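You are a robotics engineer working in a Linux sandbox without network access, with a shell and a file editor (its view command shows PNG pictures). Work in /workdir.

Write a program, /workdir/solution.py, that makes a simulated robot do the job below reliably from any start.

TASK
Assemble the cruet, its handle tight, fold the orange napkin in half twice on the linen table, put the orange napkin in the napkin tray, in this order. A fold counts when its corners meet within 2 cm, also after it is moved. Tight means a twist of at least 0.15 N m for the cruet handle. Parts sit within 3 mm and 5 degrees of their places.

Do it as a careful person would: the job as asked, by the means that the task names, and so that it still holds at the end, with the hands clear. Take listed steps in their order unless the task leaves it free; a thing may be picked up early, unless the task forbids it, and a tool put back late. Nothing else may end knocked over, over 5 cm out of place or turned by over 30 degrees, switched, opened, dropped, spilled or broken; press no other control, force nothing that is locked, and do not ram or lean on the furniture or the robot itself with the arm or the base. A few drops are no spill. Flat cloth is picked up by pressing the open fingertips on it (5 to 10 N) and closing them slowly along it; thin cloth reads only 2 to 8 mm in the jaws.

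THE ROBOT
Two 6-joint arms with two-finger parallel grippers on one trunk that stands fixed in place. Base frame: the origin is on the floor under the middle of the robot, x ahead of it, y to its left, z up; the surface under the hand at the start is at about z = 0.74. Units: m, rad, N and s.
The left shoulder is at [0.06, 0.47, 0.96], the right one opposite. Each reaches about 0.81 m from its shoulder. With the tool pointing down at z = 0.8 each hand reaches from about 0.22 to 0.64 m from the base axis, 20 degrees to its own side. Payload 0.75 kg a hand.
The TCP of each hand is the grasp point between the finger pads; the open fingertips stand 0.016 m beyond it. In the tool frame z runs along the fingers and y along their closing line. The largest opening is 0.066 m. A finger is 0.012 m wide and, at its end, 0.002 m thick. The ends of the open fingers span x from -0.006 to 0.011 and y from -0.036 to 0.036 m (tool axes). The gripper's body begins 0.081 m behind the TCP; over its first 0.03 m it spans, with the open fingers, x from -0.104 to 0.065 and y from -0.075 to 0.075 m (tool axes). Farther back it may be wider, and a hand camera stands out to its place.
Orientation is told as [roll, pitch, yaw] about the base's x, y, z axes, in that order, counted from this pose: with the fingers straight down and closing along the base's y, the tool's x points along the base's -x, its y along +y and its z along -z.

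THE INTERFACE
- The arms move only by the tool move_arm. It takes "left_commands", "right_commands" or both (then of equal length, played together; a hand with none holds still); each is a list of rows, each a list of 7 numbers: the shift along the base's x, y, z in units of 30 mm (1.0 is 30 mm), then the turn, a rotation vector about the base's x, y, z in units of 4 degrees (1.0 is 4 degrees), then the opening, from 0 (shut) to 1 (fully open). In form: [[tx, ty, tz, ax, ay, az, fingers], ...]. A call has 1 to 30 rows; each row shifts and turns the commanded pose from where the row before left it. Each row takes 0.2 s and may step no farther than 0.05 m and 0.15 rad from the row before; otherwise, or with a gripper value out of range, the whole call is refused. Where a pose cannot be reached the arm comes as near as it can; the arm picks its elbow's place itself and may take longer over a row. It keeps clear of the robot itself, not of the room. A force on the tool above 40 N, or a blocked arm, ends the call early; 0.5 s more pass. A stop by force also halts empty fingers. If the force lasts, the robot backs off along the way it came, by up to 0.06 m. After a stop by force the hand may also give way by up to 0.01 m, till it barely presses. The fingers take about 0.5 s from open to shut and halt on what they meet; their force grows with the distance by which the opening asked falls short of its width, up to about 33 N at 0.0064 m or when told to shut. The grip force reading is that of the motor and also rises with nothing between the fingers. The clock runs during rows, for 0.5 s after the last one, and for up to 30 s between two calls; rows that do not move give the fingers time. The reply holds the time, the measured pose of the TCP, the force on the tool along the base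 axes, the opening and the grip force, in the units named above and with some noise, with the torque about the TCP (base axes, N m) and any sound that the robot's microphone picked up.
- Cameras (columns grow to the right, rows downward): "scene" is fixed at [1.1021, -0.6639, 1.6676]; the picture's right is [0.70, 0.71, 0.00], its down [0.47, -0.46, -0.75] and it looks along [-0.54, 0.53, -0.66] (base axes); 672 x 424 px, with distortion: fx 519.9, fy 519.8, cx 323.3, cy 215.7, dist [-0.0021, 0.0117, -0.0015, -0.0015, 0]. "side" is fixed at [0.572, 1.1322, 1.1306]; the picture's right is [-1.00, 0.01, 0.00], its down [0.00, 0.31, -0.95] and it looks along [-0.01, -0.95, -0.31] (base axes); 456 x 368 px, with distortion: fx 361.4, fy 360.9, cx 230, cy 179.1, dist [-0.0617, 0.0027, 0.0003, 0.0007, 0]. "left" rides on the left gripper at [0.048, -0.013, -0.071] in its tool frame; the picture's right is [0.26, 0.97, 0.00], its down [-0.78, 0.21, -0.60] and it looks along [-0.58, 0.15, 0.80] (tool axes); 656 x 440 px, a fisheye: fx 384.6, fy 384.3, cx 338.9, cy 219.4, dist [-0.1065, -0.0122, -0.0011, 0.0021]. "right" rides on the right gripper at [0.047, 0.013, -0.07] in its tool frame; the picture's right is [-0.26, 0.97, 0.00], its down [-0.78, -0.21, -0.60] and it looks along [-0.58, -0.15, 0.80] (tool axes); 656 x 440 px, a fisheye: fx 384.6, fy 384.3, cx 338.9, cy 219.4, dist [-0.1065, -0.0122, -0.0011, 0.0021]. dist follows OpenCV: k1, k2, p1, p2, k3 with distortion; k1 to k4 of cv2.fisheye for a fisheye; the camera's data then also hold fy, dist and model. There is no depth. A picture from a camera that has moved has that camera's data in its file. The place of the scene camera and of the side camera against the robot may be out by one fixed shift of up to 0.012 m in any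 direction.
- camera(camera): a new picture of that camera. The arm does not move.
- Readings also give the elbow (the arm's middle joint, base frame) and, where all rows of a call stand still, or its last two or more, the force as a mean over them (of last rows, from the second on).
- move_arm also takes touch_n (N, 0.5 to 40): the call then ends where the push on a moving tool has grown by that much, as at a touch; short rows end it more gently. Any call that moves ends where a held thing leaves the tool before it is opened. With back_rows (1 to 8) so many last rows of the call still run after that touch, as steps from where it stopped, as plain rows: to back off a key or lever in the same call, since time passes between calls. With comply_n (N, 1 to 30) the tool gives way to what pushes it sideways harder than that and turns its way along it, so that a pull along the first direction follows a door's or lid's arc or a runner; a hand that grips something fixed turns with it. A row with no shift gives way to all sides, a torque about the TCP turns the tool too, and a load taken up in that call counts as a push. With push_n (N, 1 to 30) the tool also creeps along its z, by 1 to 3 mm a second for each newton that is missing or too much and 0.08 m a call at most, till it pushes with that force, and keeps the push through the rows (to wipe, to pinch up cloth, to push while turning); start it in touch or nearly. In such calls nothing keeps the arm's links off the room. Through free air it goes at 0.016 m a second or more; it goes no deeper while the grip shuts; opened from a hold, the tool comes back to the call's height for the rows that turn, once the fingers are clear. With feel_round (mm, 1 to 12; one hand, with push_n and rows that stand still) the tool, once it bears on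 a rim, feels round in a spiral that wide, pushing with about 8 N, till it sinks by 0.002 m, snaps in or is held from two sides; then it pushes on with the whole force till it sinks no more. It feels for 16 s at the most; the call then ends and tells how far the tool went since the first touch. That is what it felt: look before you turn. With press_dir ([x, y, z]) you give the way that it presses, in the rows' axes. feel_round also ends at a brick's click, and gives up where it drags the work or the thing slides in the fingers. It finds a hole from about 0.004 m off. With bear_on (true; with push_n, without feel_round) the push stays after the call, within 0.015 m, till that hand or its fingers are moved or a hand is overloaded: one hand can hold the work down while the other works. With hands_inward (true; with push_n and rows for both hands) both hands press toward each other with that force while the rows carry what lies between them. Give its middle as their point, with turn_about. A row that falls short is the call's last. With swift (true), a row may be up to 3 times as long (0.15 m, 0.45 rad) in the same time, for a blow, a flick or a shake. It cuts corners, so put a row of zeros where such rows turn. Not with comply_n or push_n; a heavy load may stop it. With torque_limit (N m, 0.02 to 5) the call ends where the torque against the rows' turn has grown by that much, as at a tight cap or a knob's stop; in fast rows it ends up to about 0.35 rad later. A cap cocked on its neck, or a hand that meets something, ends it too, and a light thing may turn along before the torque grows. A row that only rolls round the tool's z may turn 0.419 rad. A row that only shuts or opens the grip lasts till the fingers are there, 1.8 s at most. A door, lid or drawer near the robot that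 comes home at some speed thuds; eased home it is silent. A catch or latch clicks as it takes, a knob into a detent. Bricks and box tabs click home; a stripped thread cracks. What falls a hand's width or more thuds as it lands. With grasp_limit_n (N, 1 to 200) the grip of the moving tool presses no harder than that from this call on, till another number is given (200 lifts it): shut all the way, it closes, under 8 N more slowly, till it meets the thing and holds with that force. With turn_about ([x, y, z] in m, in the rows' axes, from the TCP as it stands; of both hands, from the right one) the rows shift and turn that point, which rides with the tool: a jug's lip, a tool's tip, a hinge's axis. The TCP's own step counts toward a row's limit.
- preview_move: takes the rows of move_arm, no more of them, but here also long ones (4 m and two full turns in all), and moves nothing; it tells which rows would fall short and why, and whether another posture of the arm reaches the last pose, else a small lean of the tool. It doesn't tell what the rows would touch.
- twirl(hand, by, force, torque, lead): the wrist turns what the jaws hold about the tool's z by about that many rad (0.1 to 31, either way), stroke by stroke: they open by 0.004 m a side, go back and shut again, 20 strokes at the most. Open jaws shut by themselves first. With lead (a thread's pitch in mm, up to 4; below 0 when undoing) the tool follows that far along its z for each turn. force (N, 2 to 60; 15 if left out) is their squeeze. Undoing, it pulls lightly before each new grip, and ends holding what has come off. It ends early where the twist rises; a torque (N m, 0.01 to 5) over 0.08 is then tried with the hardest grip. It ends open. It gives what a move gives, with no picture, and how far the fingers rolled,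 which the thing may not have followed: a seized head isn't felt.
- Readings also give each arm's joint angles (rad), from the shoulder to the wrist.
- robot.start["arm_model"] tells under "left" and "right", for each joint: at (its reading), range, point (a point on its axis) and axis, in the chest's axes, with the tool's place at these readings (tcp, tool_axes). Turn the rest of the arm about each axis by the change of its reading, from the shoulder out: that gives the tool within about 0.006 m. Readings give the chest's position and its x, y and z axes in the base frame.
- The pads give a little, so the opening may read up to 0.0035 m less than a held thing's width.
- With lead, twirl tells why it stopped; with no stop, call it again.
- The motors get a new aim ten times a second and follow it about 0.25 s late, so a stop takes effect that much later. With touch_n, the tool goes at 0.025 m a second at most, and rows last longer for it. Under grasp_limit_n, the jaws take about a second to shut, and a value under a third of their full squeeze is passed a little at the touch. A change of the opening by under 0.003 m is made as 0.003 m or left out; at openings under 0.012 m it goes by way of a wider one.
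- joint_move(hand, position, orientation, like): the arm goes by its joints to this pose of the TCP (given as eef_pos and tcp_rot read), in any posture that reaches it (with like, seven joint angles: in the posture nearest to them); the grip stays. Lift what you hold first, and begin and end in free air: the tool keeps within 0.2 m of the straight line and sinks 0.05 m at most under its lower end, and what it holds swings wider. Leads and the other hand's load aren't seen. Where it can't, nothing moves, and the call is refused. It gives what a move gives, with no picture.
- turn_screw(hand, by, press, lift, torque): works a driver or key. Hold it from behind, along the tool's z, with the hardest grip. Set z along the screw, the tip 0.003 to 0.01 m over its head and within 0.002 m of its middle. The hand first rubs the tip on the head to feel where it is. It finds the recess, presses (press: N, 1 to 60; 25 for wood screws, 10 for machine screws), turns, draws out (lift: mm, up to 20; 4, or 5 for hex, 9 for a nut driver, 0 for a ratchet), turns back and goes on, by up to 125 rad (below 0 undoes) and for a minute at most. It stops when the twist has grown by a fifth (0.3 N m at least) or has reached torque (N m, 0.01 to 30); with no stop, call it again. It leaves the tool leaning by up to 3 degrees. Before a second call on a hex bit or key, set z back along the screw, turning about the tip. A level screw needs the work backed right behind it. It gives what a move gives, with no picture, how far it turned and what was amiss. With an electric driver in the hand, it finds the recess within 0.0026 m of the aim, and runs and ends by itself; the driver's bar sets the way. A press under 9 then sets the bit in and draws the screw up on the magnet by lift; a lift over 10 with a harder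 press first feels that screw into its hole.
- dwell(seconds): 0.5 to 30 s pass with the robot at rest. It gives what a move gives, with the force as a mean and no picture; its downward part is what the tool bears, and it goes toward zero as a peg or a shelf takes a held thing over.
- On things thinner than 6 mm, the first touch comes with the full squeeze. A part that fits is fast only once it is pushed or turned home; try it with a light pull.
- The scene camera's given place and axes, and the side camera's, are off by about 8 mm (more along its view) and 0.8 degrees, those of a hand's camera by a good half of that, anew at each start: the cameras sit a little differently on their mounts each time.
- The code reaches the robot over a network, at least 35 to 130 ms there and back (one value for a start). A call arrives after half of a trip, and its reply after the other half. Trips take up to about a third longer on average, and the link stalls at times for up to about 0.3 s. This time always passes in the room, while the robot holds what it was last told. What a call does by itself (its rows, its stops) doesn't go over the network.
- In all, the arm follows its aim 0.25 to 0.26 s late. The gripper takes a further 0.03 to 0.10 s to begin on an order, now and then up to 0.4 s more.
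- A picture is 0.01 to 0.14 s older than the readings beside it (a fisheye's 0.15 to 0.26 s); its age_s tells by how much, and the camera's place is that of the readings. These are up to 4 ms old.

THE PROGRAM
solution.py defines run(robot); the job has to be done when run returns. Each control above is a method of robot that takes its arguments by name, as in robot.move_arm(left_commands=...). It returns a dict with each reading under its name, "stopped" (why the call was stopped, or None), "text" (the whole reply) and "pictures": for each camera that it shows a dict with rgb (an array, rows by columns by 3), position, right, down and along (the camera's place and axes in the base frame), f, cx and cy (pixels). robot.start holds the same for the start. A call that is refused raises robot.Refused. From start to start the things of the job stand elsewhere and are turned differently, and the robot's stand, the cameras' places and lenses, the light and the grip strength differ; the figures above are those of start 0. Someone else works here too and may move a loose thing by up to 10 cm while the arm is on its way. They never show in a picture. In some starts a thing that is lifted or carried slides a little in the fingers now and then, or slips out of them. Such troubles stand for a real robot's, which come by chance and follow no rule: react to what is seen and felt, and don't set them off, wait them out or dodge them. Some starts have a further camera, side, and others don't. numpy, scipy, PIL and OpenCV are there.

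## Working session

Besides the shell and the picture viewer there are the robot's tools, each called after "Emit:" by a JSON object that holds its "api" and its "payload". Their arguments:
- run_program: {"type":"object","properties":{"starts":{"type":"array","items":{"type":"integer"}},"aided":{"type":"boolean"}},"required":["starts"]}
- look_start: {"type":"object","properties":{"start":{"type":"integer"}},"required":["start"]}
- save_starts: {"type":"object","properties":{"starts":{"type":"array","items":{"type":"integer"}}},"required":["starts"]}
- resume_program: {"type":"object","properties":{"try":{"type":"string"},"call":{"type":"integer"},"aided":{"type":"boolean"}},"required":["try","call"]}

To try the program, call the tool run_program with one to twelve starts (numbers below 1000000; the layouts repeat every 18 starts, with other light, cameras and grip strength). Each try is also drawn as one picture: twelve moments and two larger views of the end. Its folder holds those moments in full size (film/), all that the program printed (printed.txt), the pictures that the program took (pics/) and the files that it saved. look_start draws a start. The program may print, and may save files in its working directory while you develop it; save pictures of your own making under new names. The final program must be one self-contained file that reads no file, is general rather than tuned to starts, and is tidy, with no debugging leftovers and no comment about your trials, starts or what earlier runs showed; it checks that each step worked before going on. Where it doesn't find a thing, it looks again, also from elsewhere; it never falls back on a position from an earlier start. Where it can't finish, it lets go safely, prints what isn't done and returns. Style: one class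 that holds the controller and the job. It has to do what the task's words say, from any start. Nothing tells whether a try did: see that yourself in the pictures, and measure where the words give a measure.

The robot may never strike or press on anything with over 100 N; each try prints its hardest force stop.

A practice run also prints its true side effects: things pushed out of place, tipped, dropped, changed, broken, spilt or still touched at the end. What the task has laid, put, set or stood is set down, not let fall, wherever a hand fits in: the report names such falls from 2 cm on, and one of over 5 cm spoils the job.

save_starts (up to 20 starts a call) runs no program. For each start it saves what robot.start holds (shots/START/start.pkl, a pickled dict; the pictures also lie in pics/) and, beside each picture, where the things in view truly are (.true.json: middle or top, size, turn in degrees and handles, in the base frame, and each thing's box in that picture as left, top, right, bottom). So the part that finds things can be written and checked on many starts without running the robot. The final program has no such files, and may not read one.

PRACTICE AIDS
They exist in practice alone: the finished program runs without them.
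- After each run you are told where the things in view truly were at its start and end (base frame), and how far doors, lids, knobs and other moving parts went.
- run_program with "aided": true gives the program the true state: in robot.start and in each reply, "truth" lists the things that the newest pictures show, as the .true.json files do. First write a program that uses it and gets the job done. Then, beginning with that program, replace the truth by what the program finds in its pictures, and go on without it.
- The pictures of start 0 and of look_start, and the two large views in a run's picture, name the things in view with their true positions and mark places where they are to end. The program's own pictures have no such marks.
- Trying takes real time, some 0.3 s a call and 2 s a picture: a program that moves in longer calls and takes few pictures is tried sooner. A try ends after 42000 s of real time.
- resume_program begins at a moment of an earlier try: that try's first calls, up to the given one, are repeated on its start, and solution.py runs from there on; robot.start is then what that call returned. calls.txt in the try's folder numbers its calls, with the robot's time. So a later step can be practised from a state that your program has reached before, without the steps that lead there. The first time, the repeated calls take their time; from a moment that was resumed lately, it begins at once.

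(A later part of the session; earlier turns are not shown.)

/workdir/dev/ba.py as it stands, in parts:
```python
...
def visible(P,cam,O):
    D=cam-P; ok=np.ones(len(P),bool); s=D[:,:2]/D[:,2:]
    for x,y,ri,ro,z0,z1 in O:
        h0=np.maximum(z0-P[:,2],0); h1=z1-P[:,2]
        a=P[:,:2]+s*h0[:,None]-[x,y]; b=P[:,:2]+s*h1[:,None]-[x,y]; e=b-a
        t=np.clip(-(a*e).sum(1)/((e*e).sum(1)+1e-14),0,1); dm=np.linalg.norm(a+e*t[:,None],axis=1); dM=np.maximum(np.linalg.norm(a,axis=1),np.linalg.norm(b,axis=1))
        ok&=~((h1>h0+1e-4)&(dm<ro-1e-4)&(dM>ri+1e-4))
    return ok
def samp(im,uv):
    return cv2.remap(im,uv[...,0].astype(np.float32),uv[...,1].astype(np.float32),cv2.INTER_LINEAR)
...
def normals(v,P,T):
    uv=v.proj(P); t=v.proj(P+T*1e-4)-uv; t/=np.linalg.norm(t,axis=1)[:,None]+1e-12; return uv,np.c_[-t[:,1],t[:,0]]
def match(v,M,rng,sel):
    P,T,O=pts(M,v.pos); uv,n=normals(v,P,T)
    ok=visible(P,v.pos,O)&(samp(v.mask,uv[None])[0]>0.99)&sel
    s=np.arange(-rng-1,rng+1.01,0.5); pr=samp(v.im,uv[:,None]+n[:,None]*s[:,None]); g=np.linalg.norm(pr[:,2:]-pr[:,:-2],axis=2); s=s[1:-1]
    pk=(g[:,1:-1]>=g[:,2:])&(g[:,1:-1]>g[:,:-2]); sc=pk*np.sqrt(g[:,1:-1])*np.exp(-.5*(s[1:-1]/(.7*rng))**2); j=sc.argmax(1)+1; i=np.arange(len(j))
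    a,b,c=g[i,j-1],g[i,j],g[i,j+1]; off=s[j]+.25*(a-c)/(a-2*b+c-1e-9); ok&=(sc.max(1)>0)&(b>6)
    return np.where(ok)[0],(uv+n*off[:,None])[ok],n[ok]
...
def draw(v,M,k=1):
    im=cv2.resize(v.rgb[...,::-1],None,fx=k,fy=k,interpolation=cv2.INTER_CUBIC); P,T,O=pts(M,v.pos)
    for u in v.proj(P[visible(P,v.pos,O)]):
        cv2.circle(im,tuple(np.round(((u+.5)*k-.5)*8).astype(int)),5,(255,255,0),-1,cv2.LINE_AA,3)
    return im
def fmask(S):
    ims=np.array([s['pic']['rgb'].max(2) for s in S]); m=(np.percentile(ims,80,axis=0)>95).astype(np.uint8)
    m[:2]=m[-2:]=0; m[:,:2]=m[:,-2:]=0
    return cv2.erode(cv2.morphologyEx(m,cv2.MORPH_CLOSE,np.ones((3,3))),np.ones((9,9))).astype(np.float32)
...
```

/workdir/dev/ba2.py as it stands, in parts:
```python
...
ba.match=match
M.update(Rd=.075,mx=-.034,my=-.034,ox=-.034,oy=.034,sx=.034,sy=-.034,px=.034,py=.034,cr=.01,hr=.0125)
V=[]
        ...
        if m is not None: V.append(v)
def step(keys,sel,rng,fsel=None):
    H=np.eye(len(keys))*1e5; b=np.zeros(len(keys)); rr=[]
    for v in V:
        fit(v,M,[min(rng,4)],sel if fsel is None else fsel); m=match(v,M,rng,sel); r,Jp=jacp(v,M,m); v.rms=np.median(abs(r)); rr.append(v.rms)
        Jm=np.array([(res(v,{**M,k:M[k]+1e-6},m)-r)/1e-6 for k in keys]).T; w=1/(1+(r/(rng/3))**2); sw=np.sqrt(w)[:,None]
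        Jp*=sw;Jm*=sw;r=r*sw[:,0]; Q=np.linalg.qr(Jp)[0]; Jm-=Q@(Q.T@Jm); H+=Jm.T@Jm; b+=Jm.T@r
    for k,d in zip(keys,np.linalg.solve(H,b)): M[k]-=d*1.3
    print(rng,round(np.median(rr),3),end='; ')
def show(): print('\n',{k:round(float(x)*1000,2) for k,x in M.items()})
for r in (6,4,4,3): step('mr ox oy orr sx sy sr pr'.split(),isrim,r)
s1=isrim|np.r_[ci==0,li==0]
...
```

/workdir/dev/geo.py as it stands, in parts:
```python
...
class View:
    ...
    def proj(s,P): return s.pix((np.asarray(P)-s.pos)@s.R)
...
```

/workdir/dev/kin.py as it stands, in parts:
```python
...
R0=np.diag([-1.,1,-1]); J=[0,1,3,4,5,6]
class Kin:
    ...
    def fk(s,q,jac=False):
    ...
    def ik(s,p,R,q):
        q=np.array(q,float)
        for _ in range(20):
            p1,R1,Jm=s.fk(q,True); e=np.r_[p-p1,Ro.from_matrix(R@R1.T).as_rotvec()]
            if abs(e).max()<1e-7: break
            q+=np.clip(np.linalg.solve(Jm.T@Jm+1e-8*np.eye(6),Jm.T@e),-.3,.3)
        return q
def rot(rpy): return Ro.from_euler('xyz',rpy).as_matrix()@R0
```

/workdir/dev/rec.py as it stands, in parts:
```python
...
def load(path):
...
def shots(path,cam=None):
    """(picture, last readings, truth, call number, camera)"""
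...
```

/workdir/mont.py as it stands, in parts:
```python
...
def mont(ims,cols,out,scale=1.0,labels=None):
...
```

View /workdir/tmp/a.png

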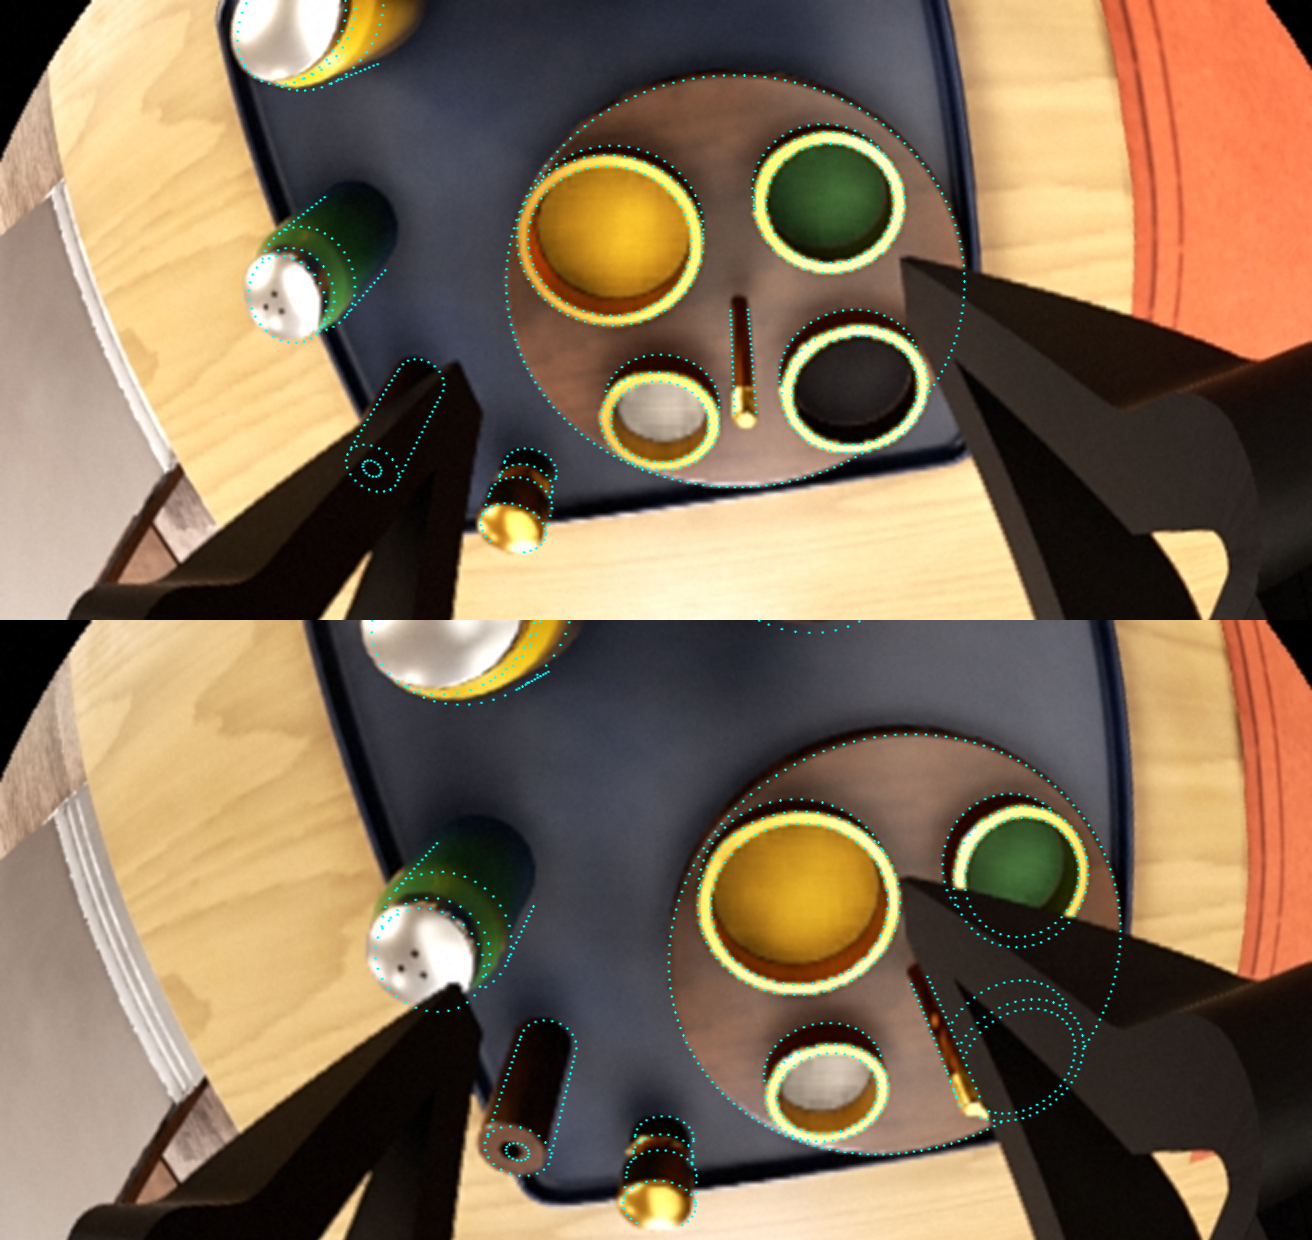

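```bash
cd /workdir; python3 - <<'E'
s=open('dev/ba2.py').read()
a=s.index("M.update(Rd"); b=s.index("def step"); c=s.index("for r in (6,4,4,3)")
open('dev/ba3.py','w').write(s[:a]+"M,V=pickle.load(open('tmp/ba2.pkl','rb'))\n"+s[b:c]+'''
k=33.6/34
for q in 'Rd mx my mr ox oy orr sx sy sr px py pr'.split(): M[q]*=k
M.update(zr=.022,zf=.0103,Mr=.0235,Or=.018,Sr=.0155,Pr=.0205)
for v in V: v.pos=(v.pos-[0,0,.022])*k+[0,0,.022]
oth='cx cy cr hx hy hr Mx My Mr Mc Ox Oy Or Oc Sx Sy Sr Sc Px Py Pr Pc'.split()
for r in (6,5,4): step(oth+['zs','zc1'],np.ones(len(isrim),bool),r,isstand)
for r in (4,3,3,3,2,2): step([k for k in M if k not in('mx','my','px','py')],np.ones(len(isrim),bool),r)
show()
pickle.dump((M,V),open('tmp/ba3.pkl','wb'))
S=shots('runs/003_start0','right')[:33]; mask=fmask(S)
mont([draw(V[i],M,2)[:620] for i in (22,25)],1,'tmp/a.png')
''')
E
time python3 dev/ba3.py
cat > tmp/an3.py <<'E'
import sys; sys.path[:0]=['/workdir/dev','/workdir']
from ba import *; from kin import *
M,V=pickle.load(open('tmp/ba3.pkl','rb'))
np.set_printoptions(precision=1,suppress=True,linewidth=200,sign=' ',floatmode='fixed')
rows={}
for v in V:
    p=np.array(v.read['right_eef_pos'])-v.o; E=v.R@v.R0.T; pt=v.pos+E@(p-v.pos0)
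    rows.setdefault(v.id[1],[]).append(' '.join('%5.1f'%x for x in np.r_[(pt-p)*1000,np.degrees(Ro.from_matrix(E).as_rotvec())]))
for k in sorted(rows): print('%2d'%k,' |'.join(rows[k]))
E
python3 tmp/an3.py
```

```text
6 0.485; 5 0.435; 4 0.414; 4 0.409; 3 0.335; 3 0.321; 3 0.319; 2 0.316; 2 0.315; 
 {'Rd': 76.99, 'zd': 11.75, 'zr': 23.42, 'zf': 11.17, 'w': 3.49, 'rod': 2.81, 'mx': -33.6, 'my': -33.6, 'mr': 28.24, 'ox': -33.6, 'oy': 33.61, 'orr': 22.69, 'sx': 33.52, 'sy': -33.59, 'sr': 20.17, 'px': 33.6, 'py': 33.6, 'pr': 25.18, 'cx': 10.93, 'cy': -126.99, 'cr': 10.28, 'cb': 3.08, 'hx': 61.4, 'hy': -96.83, 'hr': 12.57, 'hz1': 20.05, 'hz2': 35.7, 'hf': 11.03, 'hfz': 10.47, 'Mx': -138.16, 'My': -94.8, 'Mr': 24.06, 'Mc': 19.33, 'Ox': -56.52, 'Oy': -126.99, 'Or': 18.44, 'Oc': 14.84, 'Sx': -135.36, 'Sy': 52.41, 'Sr': 16.12, 'Sc': 12.86, 'Px': -135.31, 'Py': -18.14, 'Pr': 20.81, 'Pc': 17.0, 'zs': 45.98, 'zc0': 51.8, 'zc1': 58.18}
 0  -6.7  -0.8  11.5  -2.3   0.0   1.9 |  0.5   4.3   5.0   0.2  -2.9   2.9 |  6.1  -3.5   0.2  -3.6  -3.5  -2.6 |  0.4   3.3   2.8   2.2   1.0  -0.0
 1  -6.9  -0.2  11.2  -2.1   0.3   2.2 |  0.8   3.8   4.6   0.0  -2.8   3.1 |  7.5   4.5   1.6  -2.1  -4.0  -0.7 |  0.8   1.5   2.4   2.0   1.2  -0.5
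 2  -6.9  -0.3  11.0  -2.1   0.4   2.3 |  1.0   3.6   3.7  -0.0  -2.8   3.2 |  7.6   4.8   0.3  -2.1  -3.8  -0.5 |  1.5   1.3   2.2   2.0   1.3  -0.7
 3  -6.7  -0.3  11.0  -2.1   0.4   2.2 |  1.4   3.3   3.9   0.0  -2.8   3.1 |  7.3   4.4   0.4  -2.2  -3.8  -0.8 |  1.5   1.2   2.7   2.1   1.2  -0.5
 4  -5.6  -4.5  10.9  -2.0   0.4   2.2 |  1.2   4.3   3.8   0.2  -2.8   3.0 |  6.1   8.0  -0.3  -2.1  -3.5  -0.8 |  0.1   2.1   2.8   2.2   1.2  -0.5
 5  -2.2  -7.7  10.8  -1.9   0.4   2.1 |  0.1   4.8   3.2   0.4  -2.8   2.9 |  3.0   9.8  -0.5  -2.1  -3.1  -0.8 | -2.5   2.2   2.7   2.3   1.2  -0.7
 6   2.7  -8.1  10.9  -1.9   0.6   2.1 | -1.2   4.3   3.2   0.5  -2.1   2.7 | -0.6   9.4  -1.2  -2.3  -2.6  -0.9 | -3.7   1.3   2.8   2.5   1.2  -1.0
 7   6.7  -5.7  10.7  -2.1   0.6   2.1 | -1.9   4.0   3.3   0.3  -2.2   3.0 | -3.8   7.3  -1.2  -2.7  -2.6  -1.0 | -4.3  -0.9   3.0   2.7   1.3  -0.6
 8  -2.0  -7.6  10.8  -1.9   0.4   2.4 | -0.0   4.9   3.5   0.4  -2.7   3.1 |  2.8  10.0  -0.9  -2.2  -3.1  -0.9 | -2.3   2.4   2.6   2.4   1.1  -0.6
 9  -6.6  -0.1  10.8  -2.1   0.4   2.3 |  2.1   3.8   3.7   0.1  -2.8   3.3 |  7.6   4.6   0.4  -2.3  -3.8  -0.8 |  1.8   1.0   2.2   2.0   1.2  -0.5
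10  -5.3   4.3  10.5  -2.1   0.4   2.4 |  1.3   2.2   3.8  -0.2  -2.8   3.2 |  7.2   1.2   0.5  -2.6  -4.1  -0.6 |  1.7  -1.1   2.6   2.1   1.4  -0.5
11  -1.3   6.8  10.6  -2.2   0.4   2.2 |  0.6   1.6   3.8  -0.4  -2.5   3.2 |  4.5  -1.6   0.1  -3.2  -3.6  -0.8 |  1.4  -2.6   1.3   2.2   1.5  -0.3
12   3.2   7.0  10.5  -2.3   0.5   2.2 |  0.1   1.7   3.4  -0.5  -2.1   3.1 |  0.7  -2.1   0.1  -3.4  -3.6  -0.8 |  0.3  -4.4   2.1   2.1   1.5  -0.4
13   7.3   3.9  10.6  -2.3   0.6   2.2 | -1.1   1.5   3.5  -0.1  -2.0   3.2 | -2.6  -1.1  -0.2  -3.3  -3.2  -0.9 | -1.6  -4.1   2.1   2.3   1.7  -0.5
14  -1.3   7.2  10.8  -2.1   0.2   2.1 |  1.0   1.9   3.8  -0.4  -2.4   3.0 |  4.8  -1.4   0.3  -3.2  -3.7  -1.0 |  1.7  -2.8   2.1   2.0   1.5  -0.5
15  -6.6  -0.2  11.1  -2.0   0.5   2.2 |  1.5   3.6   3.9   0.1  -2.7   3.0 |  7.7   4.8   0.4  -2.3  -3.9  -0.8 |  1.6   1.3   2.5   2.1   1.3  -0.5
16  -9.4   1.5   7.0  -2.4   0.1   2.3 | -2.5   8.6   6.8   0.1  -2.3   3.7 |  4.2  15.3   6.2   0.9  -3.4   1.3 |  0.8  -3.7   1.1   0.8   1.3  -1.6
17  -2.1  -0.7  13.6  -1.9   0.5   2.0 |  1.9   2.1  -0.6   0.5  -2.9   2.6 |  5.4   1.2  -6.6  -4.2  -3.8  -1.2 |  2.4   2.3   3.3   2.8   1.2  -0.3
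18  -9.3  -2.8   8.5  -1.7   0.3   2.7 |  0.5  -1.4   2.4  -1.1  -3.4   2.2 |  2.5   2.0  -4.3  -3.3  -1.7  -0.9 |  4.6   0.7   6.3   2.1   0.2  -0.6
19  -5.1   3.3  13.1  -2.1   0.2   1.9 |  0.8   7.2   2.8   1.0  -1.5   3.8 |  9.8   7.9   3.2  -1.0  -5.3   0.5 | -1.0   0.3  -0.8   1.8   2.1  -0.8
20  -6.9  -1.2  11.3  -2.2   0.4   2.5 |  1.9   1.9   3.8  -0.5  -3.0   3.3 |  7.7   2.4   0.1  -2.5  -3.8  -0.1 |  1.5   1.5   2.1   1.9   1.1  -0.8
21  -7.2  -1.2  11.0  -2.1   0.4   2.3 |  2.5   2.7   4.6  -0.3  -2.9   3.2 |  7.8   1.5   0.8  -2.5  -3.9  -0.6 |  1.0   2.6   2.0   1.9   1.2  -0.6
22  -7.4  -1.0  10.3  -2.0   0.3   2.6 |  0.5   4.2   4.0   0.2  -2.7   3.4 |  7.2   5.5   0.6  -1.3  -3.8   0.2 |  0.2   1.4   2.0   1.5   1.4  -1.1
23  -7.0  -1.4  10.5  -2.1   0.2   2.7 |  0.3   4.8   3.9   0.5  -2.7   3.5 |  7.2   5.9   0.3  -0.9  -3.9   0.3 | -0.4   1.5   2.2   1.2   1.5  -1.1
26  -8.0  -1.4  11.2  -2.1   0.9   2.4 |  1.8  -0.1   4.1  -1.0  -2.7   3.2 |  7.3  -1.9   0.9  -3.4  -3.1  -0.3 |  0.9   3.8   1.0   1.8   0.7  -0.9
27  -0.8  -7.7  10.8  -1.7   1.1   2.0 | -0.6   0.3   2.2  -0.7  -2.3   2.9 | -1.2   4.9  -2.4  -3.7  -1.5  -1.1 | -2.1   2.0   2.2   2.7   0.2  -0.5
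30   0.1  -7.3  10.5  -1.6   1.1   1.9 | -0.0   1.3   2.7  -0.5  -2.3   2.8 | -0.4   6.0  -2.7  -3.8  -1.3  -1.1 | -1.5   1.8   2.4   2.9   0.2  -0.3
31  -6.2  -1.1  12.2  -2.1   0.6   1.8 |  2.2   2.1   5.3  -0.3  -2.8   2.9 |  8.1   0.3   1.5  -2.8  -3.8  -1.8 |  0.6   2.0   3.1   2.3   1.1   0.2
32  -6.1   0.6  11.9  -2.3  -0.3   1.7 | -0.4   7.2   5.7   0.6  -2.7   2.8 |  6.7   7.0   2.8  -1.1  -4.8  -2.1 | -0.3   1.4   4.5   1.8   2.0   0.4
real	0m48.940s
user	1m16.682s
sys	0m1.904s
```

View /workdir/tmp/a.png

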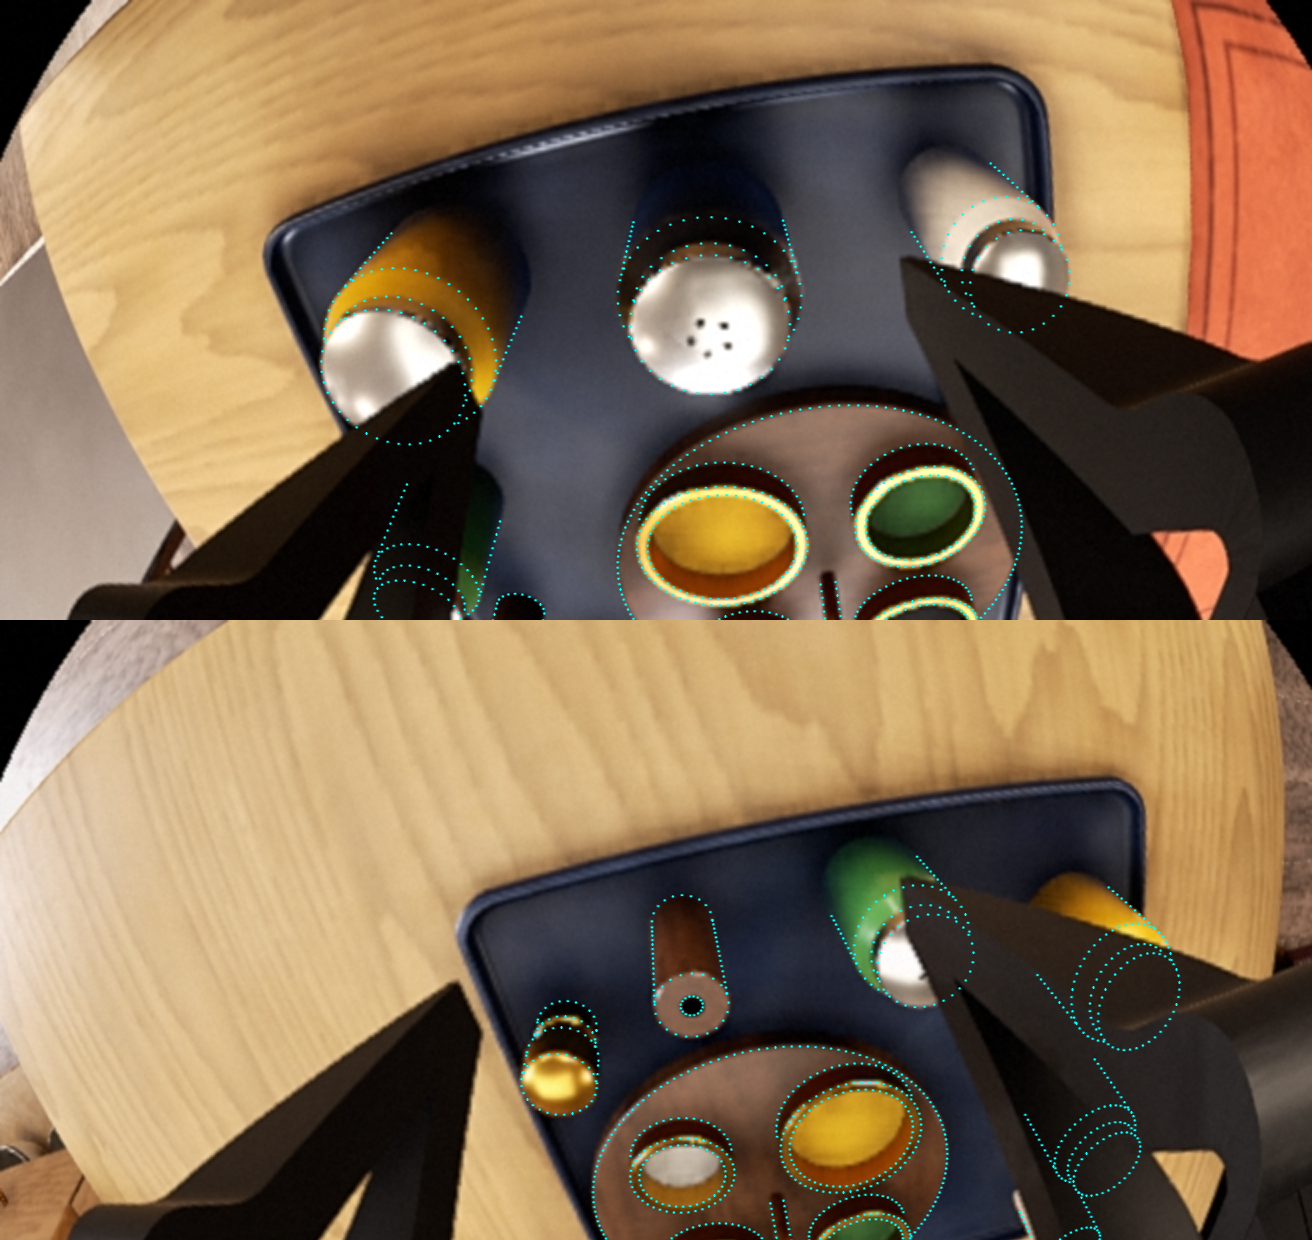

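```bash
cd /workdir
cat > tmp/an4.py <<'E'
import sys; sys.path[:0]=['/workdir/dev','/workdir']
from ba import *; from kin import *
M,V=pickle.load(open('tmp/ba3.pkl','rb'))
np.set_printoptions(precision=2,suppress=True,linewidth=200,sign=' ',floatmode='fixed')
out={}
for st in (0,4,8,11):
    K=Kin(pickle.load(open(f'shots/{st}/start.pkl','rb')),'right'); W=[v for v in V if v.id[0]==st and v.id!=(8,0)]
    for v in W:
        v.tp=(v.pos-[0,0,.0234])*.992+[0,0,.024]+v.o
        p,R=np.array(v.read['right_eef_pos']),rot(v.read['right_tcp_rot']); v.m=R.T@(v.pos0+v.o-p); v.mR=R.T@v.R0
    m=np.mean([v.m for v in W],0); mR=Ro.from_matrix([v.mR for v in W]).mean().as_matrix()
    print(st,'mount',m*1000,np.std([v.m for v in W],0)*1000,np.round(Ro.from_matrix(mR).as_rotvec(),5).tolist())
    for mode in ('joint','cam','eef'):
      for v in W:
        q=np.array(v.read['right_joint angles'])[J]; R=v.R0@mR.T
        v.q=q if mode=='joint' else K.ik(v.pos0+v.o-R@m,R,q) if mode=='cam' else K.ik(np.array(v.read['right_eef_pos']),rot(v.read['right_tcp_rot']),q)
      for flex in (0,1):
        def f(x):
            r=[]
            for v in W:
                d=x[:6].copy()
                if flex: d[1:5]-=x[14:18]*K.fk(v.q,True)[2][2,1:5]
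                p,R=K.fk(v.q+d); r+=[np.r_[(p+R@(m+x[6:9])-v.tp+[x[12],x[13],0])*1000,np.degrees(Ro.from_matrix(R@Ro.from_rotvec(x[9:12]).as_matrix()@mR@v.R.T).as_rotvec())*3]]
            return np.r_[np.ravel(r),x[:6]/.03*.3,x[6:9]/.005*.3,x[9:12]/.008*.3,x[12:14]/.0005*.3,x[14:]/.05*.3]
        s=least_squares(f,np.zeros(18),x_scale=.01); r=s.fun[:6*len(W)].reshape(-1,6)
        print('  ',mode,flex,'dq',np.degrees(s.x[:6]),'m',s.x[6:9]*1000,np.degrees(s.x[9:12]),'flex',s.x[14:]*10,'rms',r.std(0)/[1,1,1,3,3,3])
        if mode=='cam' and flex: out[st]=(m+s.x[6:9],Ro.from_rotvec(s.x[9:12]).as_matrix()@mR)
pickle.dump(out,open('tmp/mounts.pkl','wb'))
E
python3 tmp/an4.py
```

```text
0 mount [ 47.70  13.06 -70.40] [ 0.15  0.16  0.18] [-0.44952, -0.58231, 1.75899]
   joint 0 dq [ 0.50  0.08 -0.14 -1.95  1.12 -0.82] m [ 7.03  0.51 -9.54] [ 0.07 -0.04 -0.05] flex [ 0.00  0.00  0.00  0.00] rms [ 0.36  0.47  0.41  0.09  0.09  0.08]
   joint 1 dq [ 0.51  0.34 -0.48 -1.95  1.12 -0.82] m [ 7.04  0.49 -9.70] [ 0.06 -0.05 -0.05] flex [-0.09  0.19  0.01 -0.02] rms [ 0.34  0.49  0.40  0.09  0.09  0.08]
   cam 0 dq [ 0.51  0.10 -0.17 -2.02  1.18 -0.79] m [ 7.03  0.48 -9.59] [ 0.03 -0.08 -0.05] flex [ 0.00  0.00  0.00  0.00] rms [ 0.34  0.44  0.28  0.12  0.09  0.09]
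   cam 1 dq [ 0.51  0.38 -0.25 -2.02  1.18 -0.79] m [ 7.03  0.46 -9.79] [ 0.02 -0.10 -0.05] flex [-0.09  0.02  0.06 -0.05] rms [ 0.32  0.46  0.28  0.11  0.09  0.09]
   eef 0 dq [ 0.49  0.06 -0.15 -1.97  1.14 -0.83] m [ 7.02  0.48 -9.45] [ 0.06 -0.05 -0.05] flex [ 0.00  0.00  0.00  0.00] rms [ 0.35  0.45  0.28  0.11  0.08  0.08]
   eef 1 dq [ 0.49  0.41 -0.27 -1.96  1.14 -0.83] m [ 7.02  0.46 -9.67] [ 0.06 -0.08 -0.05] flex [-0.11  0.03  0.01  0.02] rms [ 0.34  0.47  0.27  0.10  0.08  0.08]
4 mount [ 48.37  13.25 -71.38] [ 0.15  0.15  0.16] [-0.44767, -0.58253, 1.75967]
   joint 0 dq [ 0.40 -0.11  0.21 -0.88 -2.37 -2.12] m [-1.82  0.47 -2.76] [ 0.04 -0.45 -0.16] flex [ 0.00  0.00  0.00  0.00] rms [ 0.47  0.48  0.56  0.14  0.12  0.11]
   joint 1 dq [ 0.40 -0.42  0.33 -0.88 -2.35 -2.12] m [-1.83  0.50 -2.42] [ 0.05 -0.45 -0.16] flex [ 0.09 -0.03  0.57 -0.19] rms [ 0.48  0.46  0.55  0.13  0.13  0.11]
   cam 0 dq [ 0.41 -0.05  0.16 -0.86 -2.36 -2.14] m [-1.80  0.39 -2.80] [ 0.08 -0.45 -0.16] flex [ 0.00  0.00  0.00  0.00] rms [ 0.49  0.46  0.45  0.14  0.09  0.12]
   cam 1 dq [ 0.41 -0.48  0.31 -0.86 -2.34 -2.14] m [-1.81  0.43 -2.30] [ 0.08 -0.44 -0.16] flex [ 0.12 -0.04  0.69 -0.15] rms [ 0.51  0.45  0.42  0.13  0.10  0.11]
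   eef 0 dq [ 0.40 -0.08  0.17 -0.89 -2.30 -2.13] m [-1.79  0.40 -2.57] [ 0.06 -0.46 -0.16] flex [ 0.00  0.00  0.00  0.00] rms [ 0.44  0.48  0.42  0.14  0.09  0.12]
   eef 1 dq [ 0.40 -0.54  0.35 -0.88 -2.27 -2.13] m [-1.80  0.44 -2.02] [ 0.07 -0.45 -0.16] flex [ 0.13 -0.05  0.77 -0.13] rms [ 0.46  0.46  0.40  0.13  0.09  0.11]
8 mount [ 48.33  13.31 -71.34] [ 0.15  0.17  0.16] [-0.44851, -0.58265, 1.75941]
   joint 0 dq [ 1.43 -0.07  0.15 -4.10 -2.13  3.83] m [-5.96  0.72  1.85] [-0.33 -0.52  0.26] flex [ 0.00  0.00  0.00  0.00] rms [ 0.41  0.59  0.65  0.18  0.12  0.09]
   joint 1 dq [ 1.44 -0.74  0.38 -4.11 -2.10  3.83] m [-5.96  0.78  2.51] [-0.32 -0.50  0.26] flex [ 0.20 -0.06  0.58 -0.15] rms [ 0.44  0.57  0.61  0.18  0.12  0.09]
   cam 0 dq [ 1.43 -0.01  0.04 -4.10 -2.08  3.82] m [-6.00  0.69  1.74] [-0.33 -0.54  0.26] flex [ 0.00  0.00  0.00  0.00] rms [ 0.41  0.56  0.61  0.18  0.11  0.09]
   cam 1 dq [ 1.44 -0.74  0.26 -4.10 -2.05  3.83] m [-6.00  0.75  2.48] [-0.31 -0.52  0.26] flex [ 0.22 -0.04  0.71 -0.20] rms [ 0.41  0.54  0.57  0.18  0.10  0.09]
   eef 0 dq [ 1.45 -0.02  0.05 -4.09 -2.10  3.84] m [-6.03  0.73  1.81] [-0.31 -0.53  0.26] flex [ 0.00  0.00  0.00  0.00] rms [ 0.41  0.56  0.61  0.17  0.09  0.07]
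   eef 1 dq [ 1.46 -0.69  0.31 -4.09 -2.08  3.84] m [-6.02  0.78  2.45] [-0.30 -0.50  0.26] flex [ 0.20 -0.08  0.56 -0.18] rms [ 0.43  0.55  0.57  0.17  0.09  0.08]
11 mount [ 48.41  13.24 -71.40] [ 0.17  0.20  0.18] [-0.44883, -0.58121, 1.75955]
   joint 0 dq [-0.89 -0.14  0.05  2.90  0.71 -1.49] m [-2.97  2.05 -0.26] [ 0.25 -0.14 -0.13] flex [ 0.00  0.00  0.00  0.00] rms [ 0.32  0.37  0.48  0.11  0.08  0.10]
   joint 1 dq [-0.88  0.02 -0.21  2.91  0.69 -1.48] m [-2.97  2.05 -0.40] [ 0.25 -0.16 -0.13] flex [-0.05  0.16  0.28 -0.29] rms [ 0.29  0.37  0.47  0.10  0.08  0.10]
   cam 0 dq [-0.92 -0.13  0.03  2.79  0.73 -1.45] m [-2.99  2.07 -0.24] [ 0.18 -0.13 -0.12] flex [ 0.00  0.00  0.00  0.00] rms [ 0.39  0.33  0.44  0.10  0.06  0.11]
   cam 1 dq [-0.91 -0.02 -0.17  2.79  0.74 -1.45] m [-2.99  2.06 -0.24] [ 0.18 -0.14 -0.12] flex [-0.04  0.12  0.23 -0.05] rms [ 0.37  0.33  0.45  0.10  0.06  0.11]
   eef 0 dq [-0.94 -0.09 -0.03  2.89  0.76 -1.51] m [-2.94  2.02 -0.18] [ 0.23 -0.15 -0.13] flex [ 0.00  0.00  0.00  0.00] rms [ 0.31  0.33  0.38  0.10  0.07  0.08]
   eef 1 dq [-0.93  0.05 -0.15  2.89  0.75 -1.51] m [-2.94  2.01 -0.30] [ 0.23 -0.16 -0.13] flex [-0.05  0.07  0.07 -0.11] rms [ 0.29  0.34  0.39  0.10  0.07  0.08]
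```

```bash
cd /workdir; cat > tmp/an5.py <<'E'
import sys; sys.path[:0]=['/workdir/dev','/workdir']
from ba import *
S=shots('runs/003_start11','right')
print([(s['read']['right_grip_width']) for s in S[-5:]])
def g(i):
    im=(255*(S[i]['pic']['rgb'][...,::-1]/255.)**0.5).astype(np.uint8)[90:]
    im=cv2.resize(im,None,fx=2,fy=2,interpolation=cv2.INTER_CUBIC)
    return im
mont([g(-5),g(-3)],1,'tmp/a.png')
E
python3 tmp/an5.py
```

```text
[0.066, 0.0459, 0.0258, 0.0129, 0.0]
```

View /workdir/tmp/a.png

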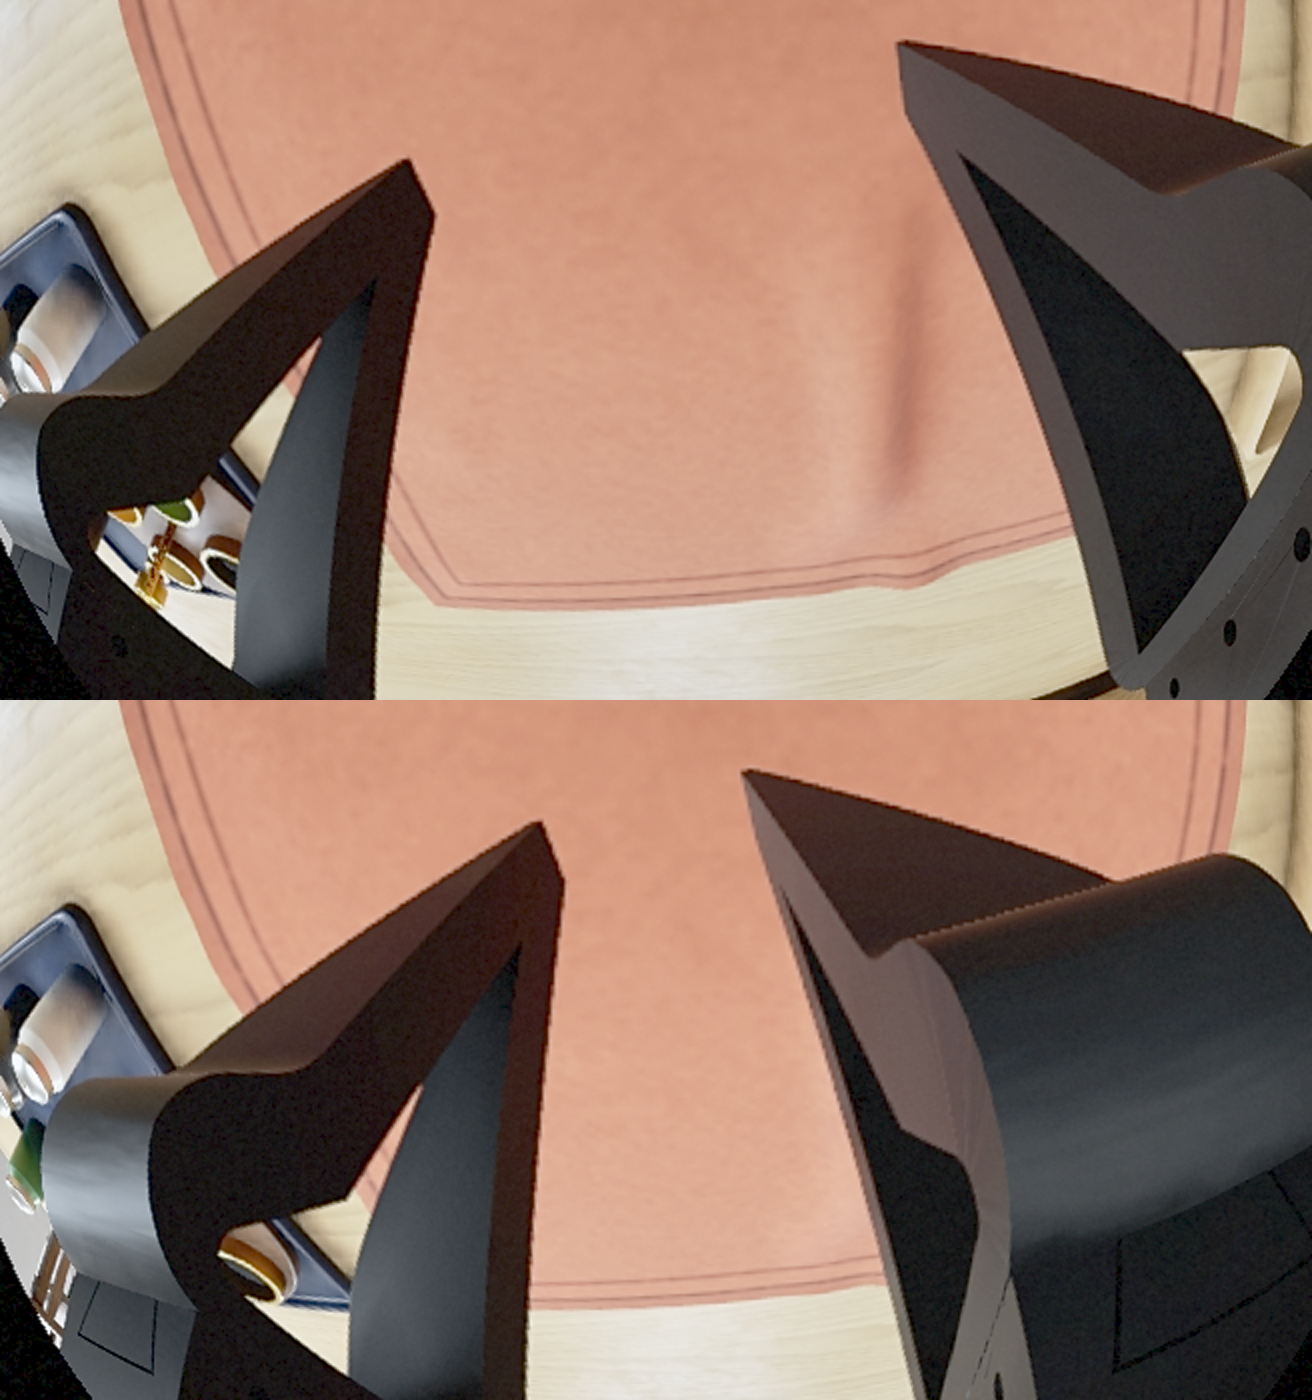

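```bash
cd /workdir; cat > tmp/an6.py <<'E'
import sys; sys.path[:0]=['/workdir/dev','/workdir']
from ba import *
np.set_printoptions(precision=2,suppress=True,linewidth=200)
mo=pickle.load(open('tmp/mounts.pkl','rb'))
S=shots('runs/003_start11','right'); v=View(S[-5]['pic']); v.pos,v.R=mo[11]
def onp(v,uv,y):
    r=v.ray((np.array(uv)+.5)/2-.5+[0,90]); return (v.pos+r*(y-v.pos[1])/r[1])*1000
for uv in [(409,159),(435,215),(400,420),(376,690),(165,392),(70,400),(38,470)]: print(onp(v,uv,-.033))
for uv in [(897,42),(904,112),(1020,380),(1108,672),(1155,190),(1240,165)]: print(onp(v,uv,.033))
VV=[]
for k,st in enumerate(mo):
    for s in shots(f'runs/003_start{st}','right')[-5:-1]:
        v=View(s['pic']); v.pos,v.R=mo[st]; v.pos0=v.pos.copy(); v.k_=k; v.w=s['read']['right_grip_width']; v.im=cv2.GaussianBlur(v.rgb[...,0].astype(np.float32),(0,0),.7); VV.append(v)
x=np.r_[6,1.5,20,17,  6,-6,16, -20, 0,np.zeros(12)]
def lines(x,w):
    out=[]
    for sg in (-1,1):
        y=w/2*1000+x[8]; t=np.linspace(0.05,.95,25)[:,None]
        for a,b in (([x[2],y+x[3],-20],[x[0],y+x[1],16]),([x[4],y,x[6]],[x[5],y,x[6]]),([x[5],y,x[6]],[x[7],y,-25])):
            a=np.array(a)*[1,sg,1]/1000;b=np.array(b)*[1,sg,1]/1000; out.append(np.c_[a+t*(b-a),np.tile((b-a)*sg,(25,1))])
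    return np.vstack(out)
for rng in (30,20,10,5,3,2):
    ms=[]
    for v in VV:
        v.pos=v.pos0+x[9:].reshape(4,3)[v.k_]/1000
        L=lines(x,v.w); uv,n=normals(v,L[:,:3],L[:,3:]); s=np.arange(-rng,rng+.01,.25); pr=samp(v.im,uv[:,None]+n[:,None]*s[:,None]); g=(pr[:,4:]-pr[:,:-4]); j=g.argmax(1)
        ok=g.max(1)>10
        if v.w<.04: ok[100:]=False
        ms.append((ok,uv+n*s[2:-2][j][:,None],n))
    def f(x):
        r=[]
        for v,(ok,uv,n) in zip(VV,ms):
            v.pos=v.pos0+x[9:].reshape(4,3)[v.k_]/1000; r.append(((v.proj(lines(x,v.w)[:,:3])-uv)*n).sum(1)[ok])
        return np.r_[np.concatenate(r),x[9:]*1,(x[4]-6)]
    s=least_squares(f,x,loss='soft_l1',f_scale=rng/5); x=s.x; print(len(s.fun),np.median(abs(s.fun)),x)
E
python3 tmp/an6.py
```

```text
[  8.06 -33.    16.14]
[ -1.45 -33.    15.9 ]
[ -9.21 -33.   -16.25]
[-16.16 -33.   -49.6 ]
[ 20.78 -33.   -40.89]
[ 28.38 -33.   -49.63]
[ 28.43 -33.   -56.63]
[ 9.22 33.   13.09]
[-1.56 33.   14.97]
[ -5.77  33.   -29.19]
[ -6.48  33.   -59.11]
[ 25.48  33.   -46.42]
[ 30.95  33.   -53.06]
2013 0.7630704125127448 [ 11.12   2.49  18.36  21.24 -39.15  -1.81  21.54  -8.91   1.53   1.81  -0.21   3.88   1.47  -0.57   4.1    1.2   -0.68   3.75   1.67  -0.2    3.44]
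1423 0.42761827444325107 [  8.43  -1.52  16.03  13.14   5.8   -8.67 -13.1  -11.79   2.01   0.19  -0.22  -0.33  -0.01  -0.57   0.38  -0.18  -0.61   0.03   0.2   -0.12  -0.49]
1724 0.3880865529569139 [  7.78  -1.23  15.07  14.45  14.4  -11.22  -6.63 -14.49   2.95  -0.28  -0.06   0.01  -0.6   -0.49   0.87  -0.81  -0.55   0.56  -0.34   0.05  -0.24]
1545 0.3529370359968894 [  8.22  -1.32  15.48  14.37   5.86 -10.97  -4.2  -14.11   3.13   0.22  -0.06  -0.06  -0.03  -0.47   0.57  -0.23  -0.49   0.15   0.18   0.04  -0.42]
1561 0.3205299049422117 [  8.16  -1.22  15.47  14.4    5.93 -10.71  -3.16 -14.02   3.07   0.16  -0.09  -0.    -0.05  -0.47   0.51  -0.21  -0.47  -0.02   0.18   0.06  -0.52]
1522 0.29317879339660946 [  8.15  -1.19  15.44  14.47   5.97 -10.54  -2.54 -13.92   3.02   0.12  -0.1    0.08  -0.06  -0.48   0.51  -0.2   -0.46  -0.08   0.17   0.05  -0.51]
```

```bash
cd /workdir; python3 - <<'E'
s=open('tmp/an6.py').read()
s=s.replace("x=np.r_[6,1.5,20,17,  6,-6,16, -20, 0,np.zeros(12)]","x=np.r_[8.2,1.8,15.4,17.5,  0,-1.5,16, -14, 3,np.zeros(12)]")
s=s.replace("y=w/2*1000+x[8]","y=w/2*1000").replace("([x[4],y,x[6]],[x[5],y,x[6]]),([x[5],y,x[6]],[x[7],y,-25])","([7.5,y+x[4],x[6]],[-1,y+x[4],x[6]]),([x[5],y+x[4],x[6]],[x[7],y+x[8],-25])")
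s=s.replace(",(x[4]-6)]","]").replace("(30,20,10,5,3,2)","(6,5,4,3,2)").replace(": print(onp",": (onp")
s+='''
ims=[]
for v in (VV[0],VV[6],VV[9],VV[15]):
    im=v.rgb[...,::-1].copy()
    for u in v.proj(lines(x,v.w)[:,:3]): cv2.circle(im,tuple(np.round(u*8).astype(int)),6,(255,255,0),-1,cv2.LINE_AA,3)
    for sg in(-1,1):
      for H in ([(8.5,-.3,16.5),(-2,-.3,16.5),(8.5,2,16.5),(-2,2,16.5),(21,2,-42),(21,28,-42),(-19,2,-42),(-19,28,-42)],[(21,2,-40),(21,30,-40),(-19,2,-42),(-19,28,-42),(29,3,-47),(29,30,-47),(29,3,-62),(29,30,-62),(-26,5,-66),(-26,40,-66)]):
        H=(np.array(H)/1000+[0,v.w/2,0])*[1,sg,1]; P=(H[:,None,None]+(H[None,:,None]-H[:,None,None])*np.linspace(0,1,6)[:,None]).reshape(-1,3)
        cv2.polylines(im,[cv2.convexHull(v.proj(P).astype(np.int32))],True,(0,255,0))
    ims.append(im)
mont(ims,2,'tmp/a.png')
'''
open('tmp/an6.py','w').write(s)
E
python3 tmp/an6.py
```

```text
2012 0.26371881237907724 [  8.16   1.73  15.46  17.35   0.08  -1.7   15.93 -15.66   3.88   0.08  -0.12   0.07  -0.1   -0.44   0.53  -0.24  -0.52  -0.06   0.09  -0.08  -0.36]
2012 0.25699016781688966 [  8.2    1.69  15.48  17.38   0.08  -1.63  15.91 -15.78   3.95   0.12  -0.13   0.04  -0.07  -0.44   0.5   -0.21  -0.52  -0.09   0.14  -0.09  -0.41]
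2012 0.254182221757561 [  8.21   1.66  15.48  17.38   0.08  -1.63  15.88 -15.75   3.94   0.12  -0.13   0.04  -0.07  -0.44   0.5   -0.21  -0.53  -0.08   0.15  -0.08  -0.44]
2012 0.25541442045028806 [  8.2    1.69  15.48  17.37   0.07  -1.63  15.88 -15.76   3.94   0.12  -0.13   0.05  -0.06  -0.44   0.49  -0.21  -0.52  -0.07   0.15  -0.08  -0.43]
2012 0.2524081048212847 [  8.2    1.69  15.48  17.39   0.07  -1.62  15.86 -15.74   3.94   0.11  -0.14   0.06  -0.07  -0.44   0.5   -0.21  -0.53  -0.08   0.14  -0.09  -0.44]
```

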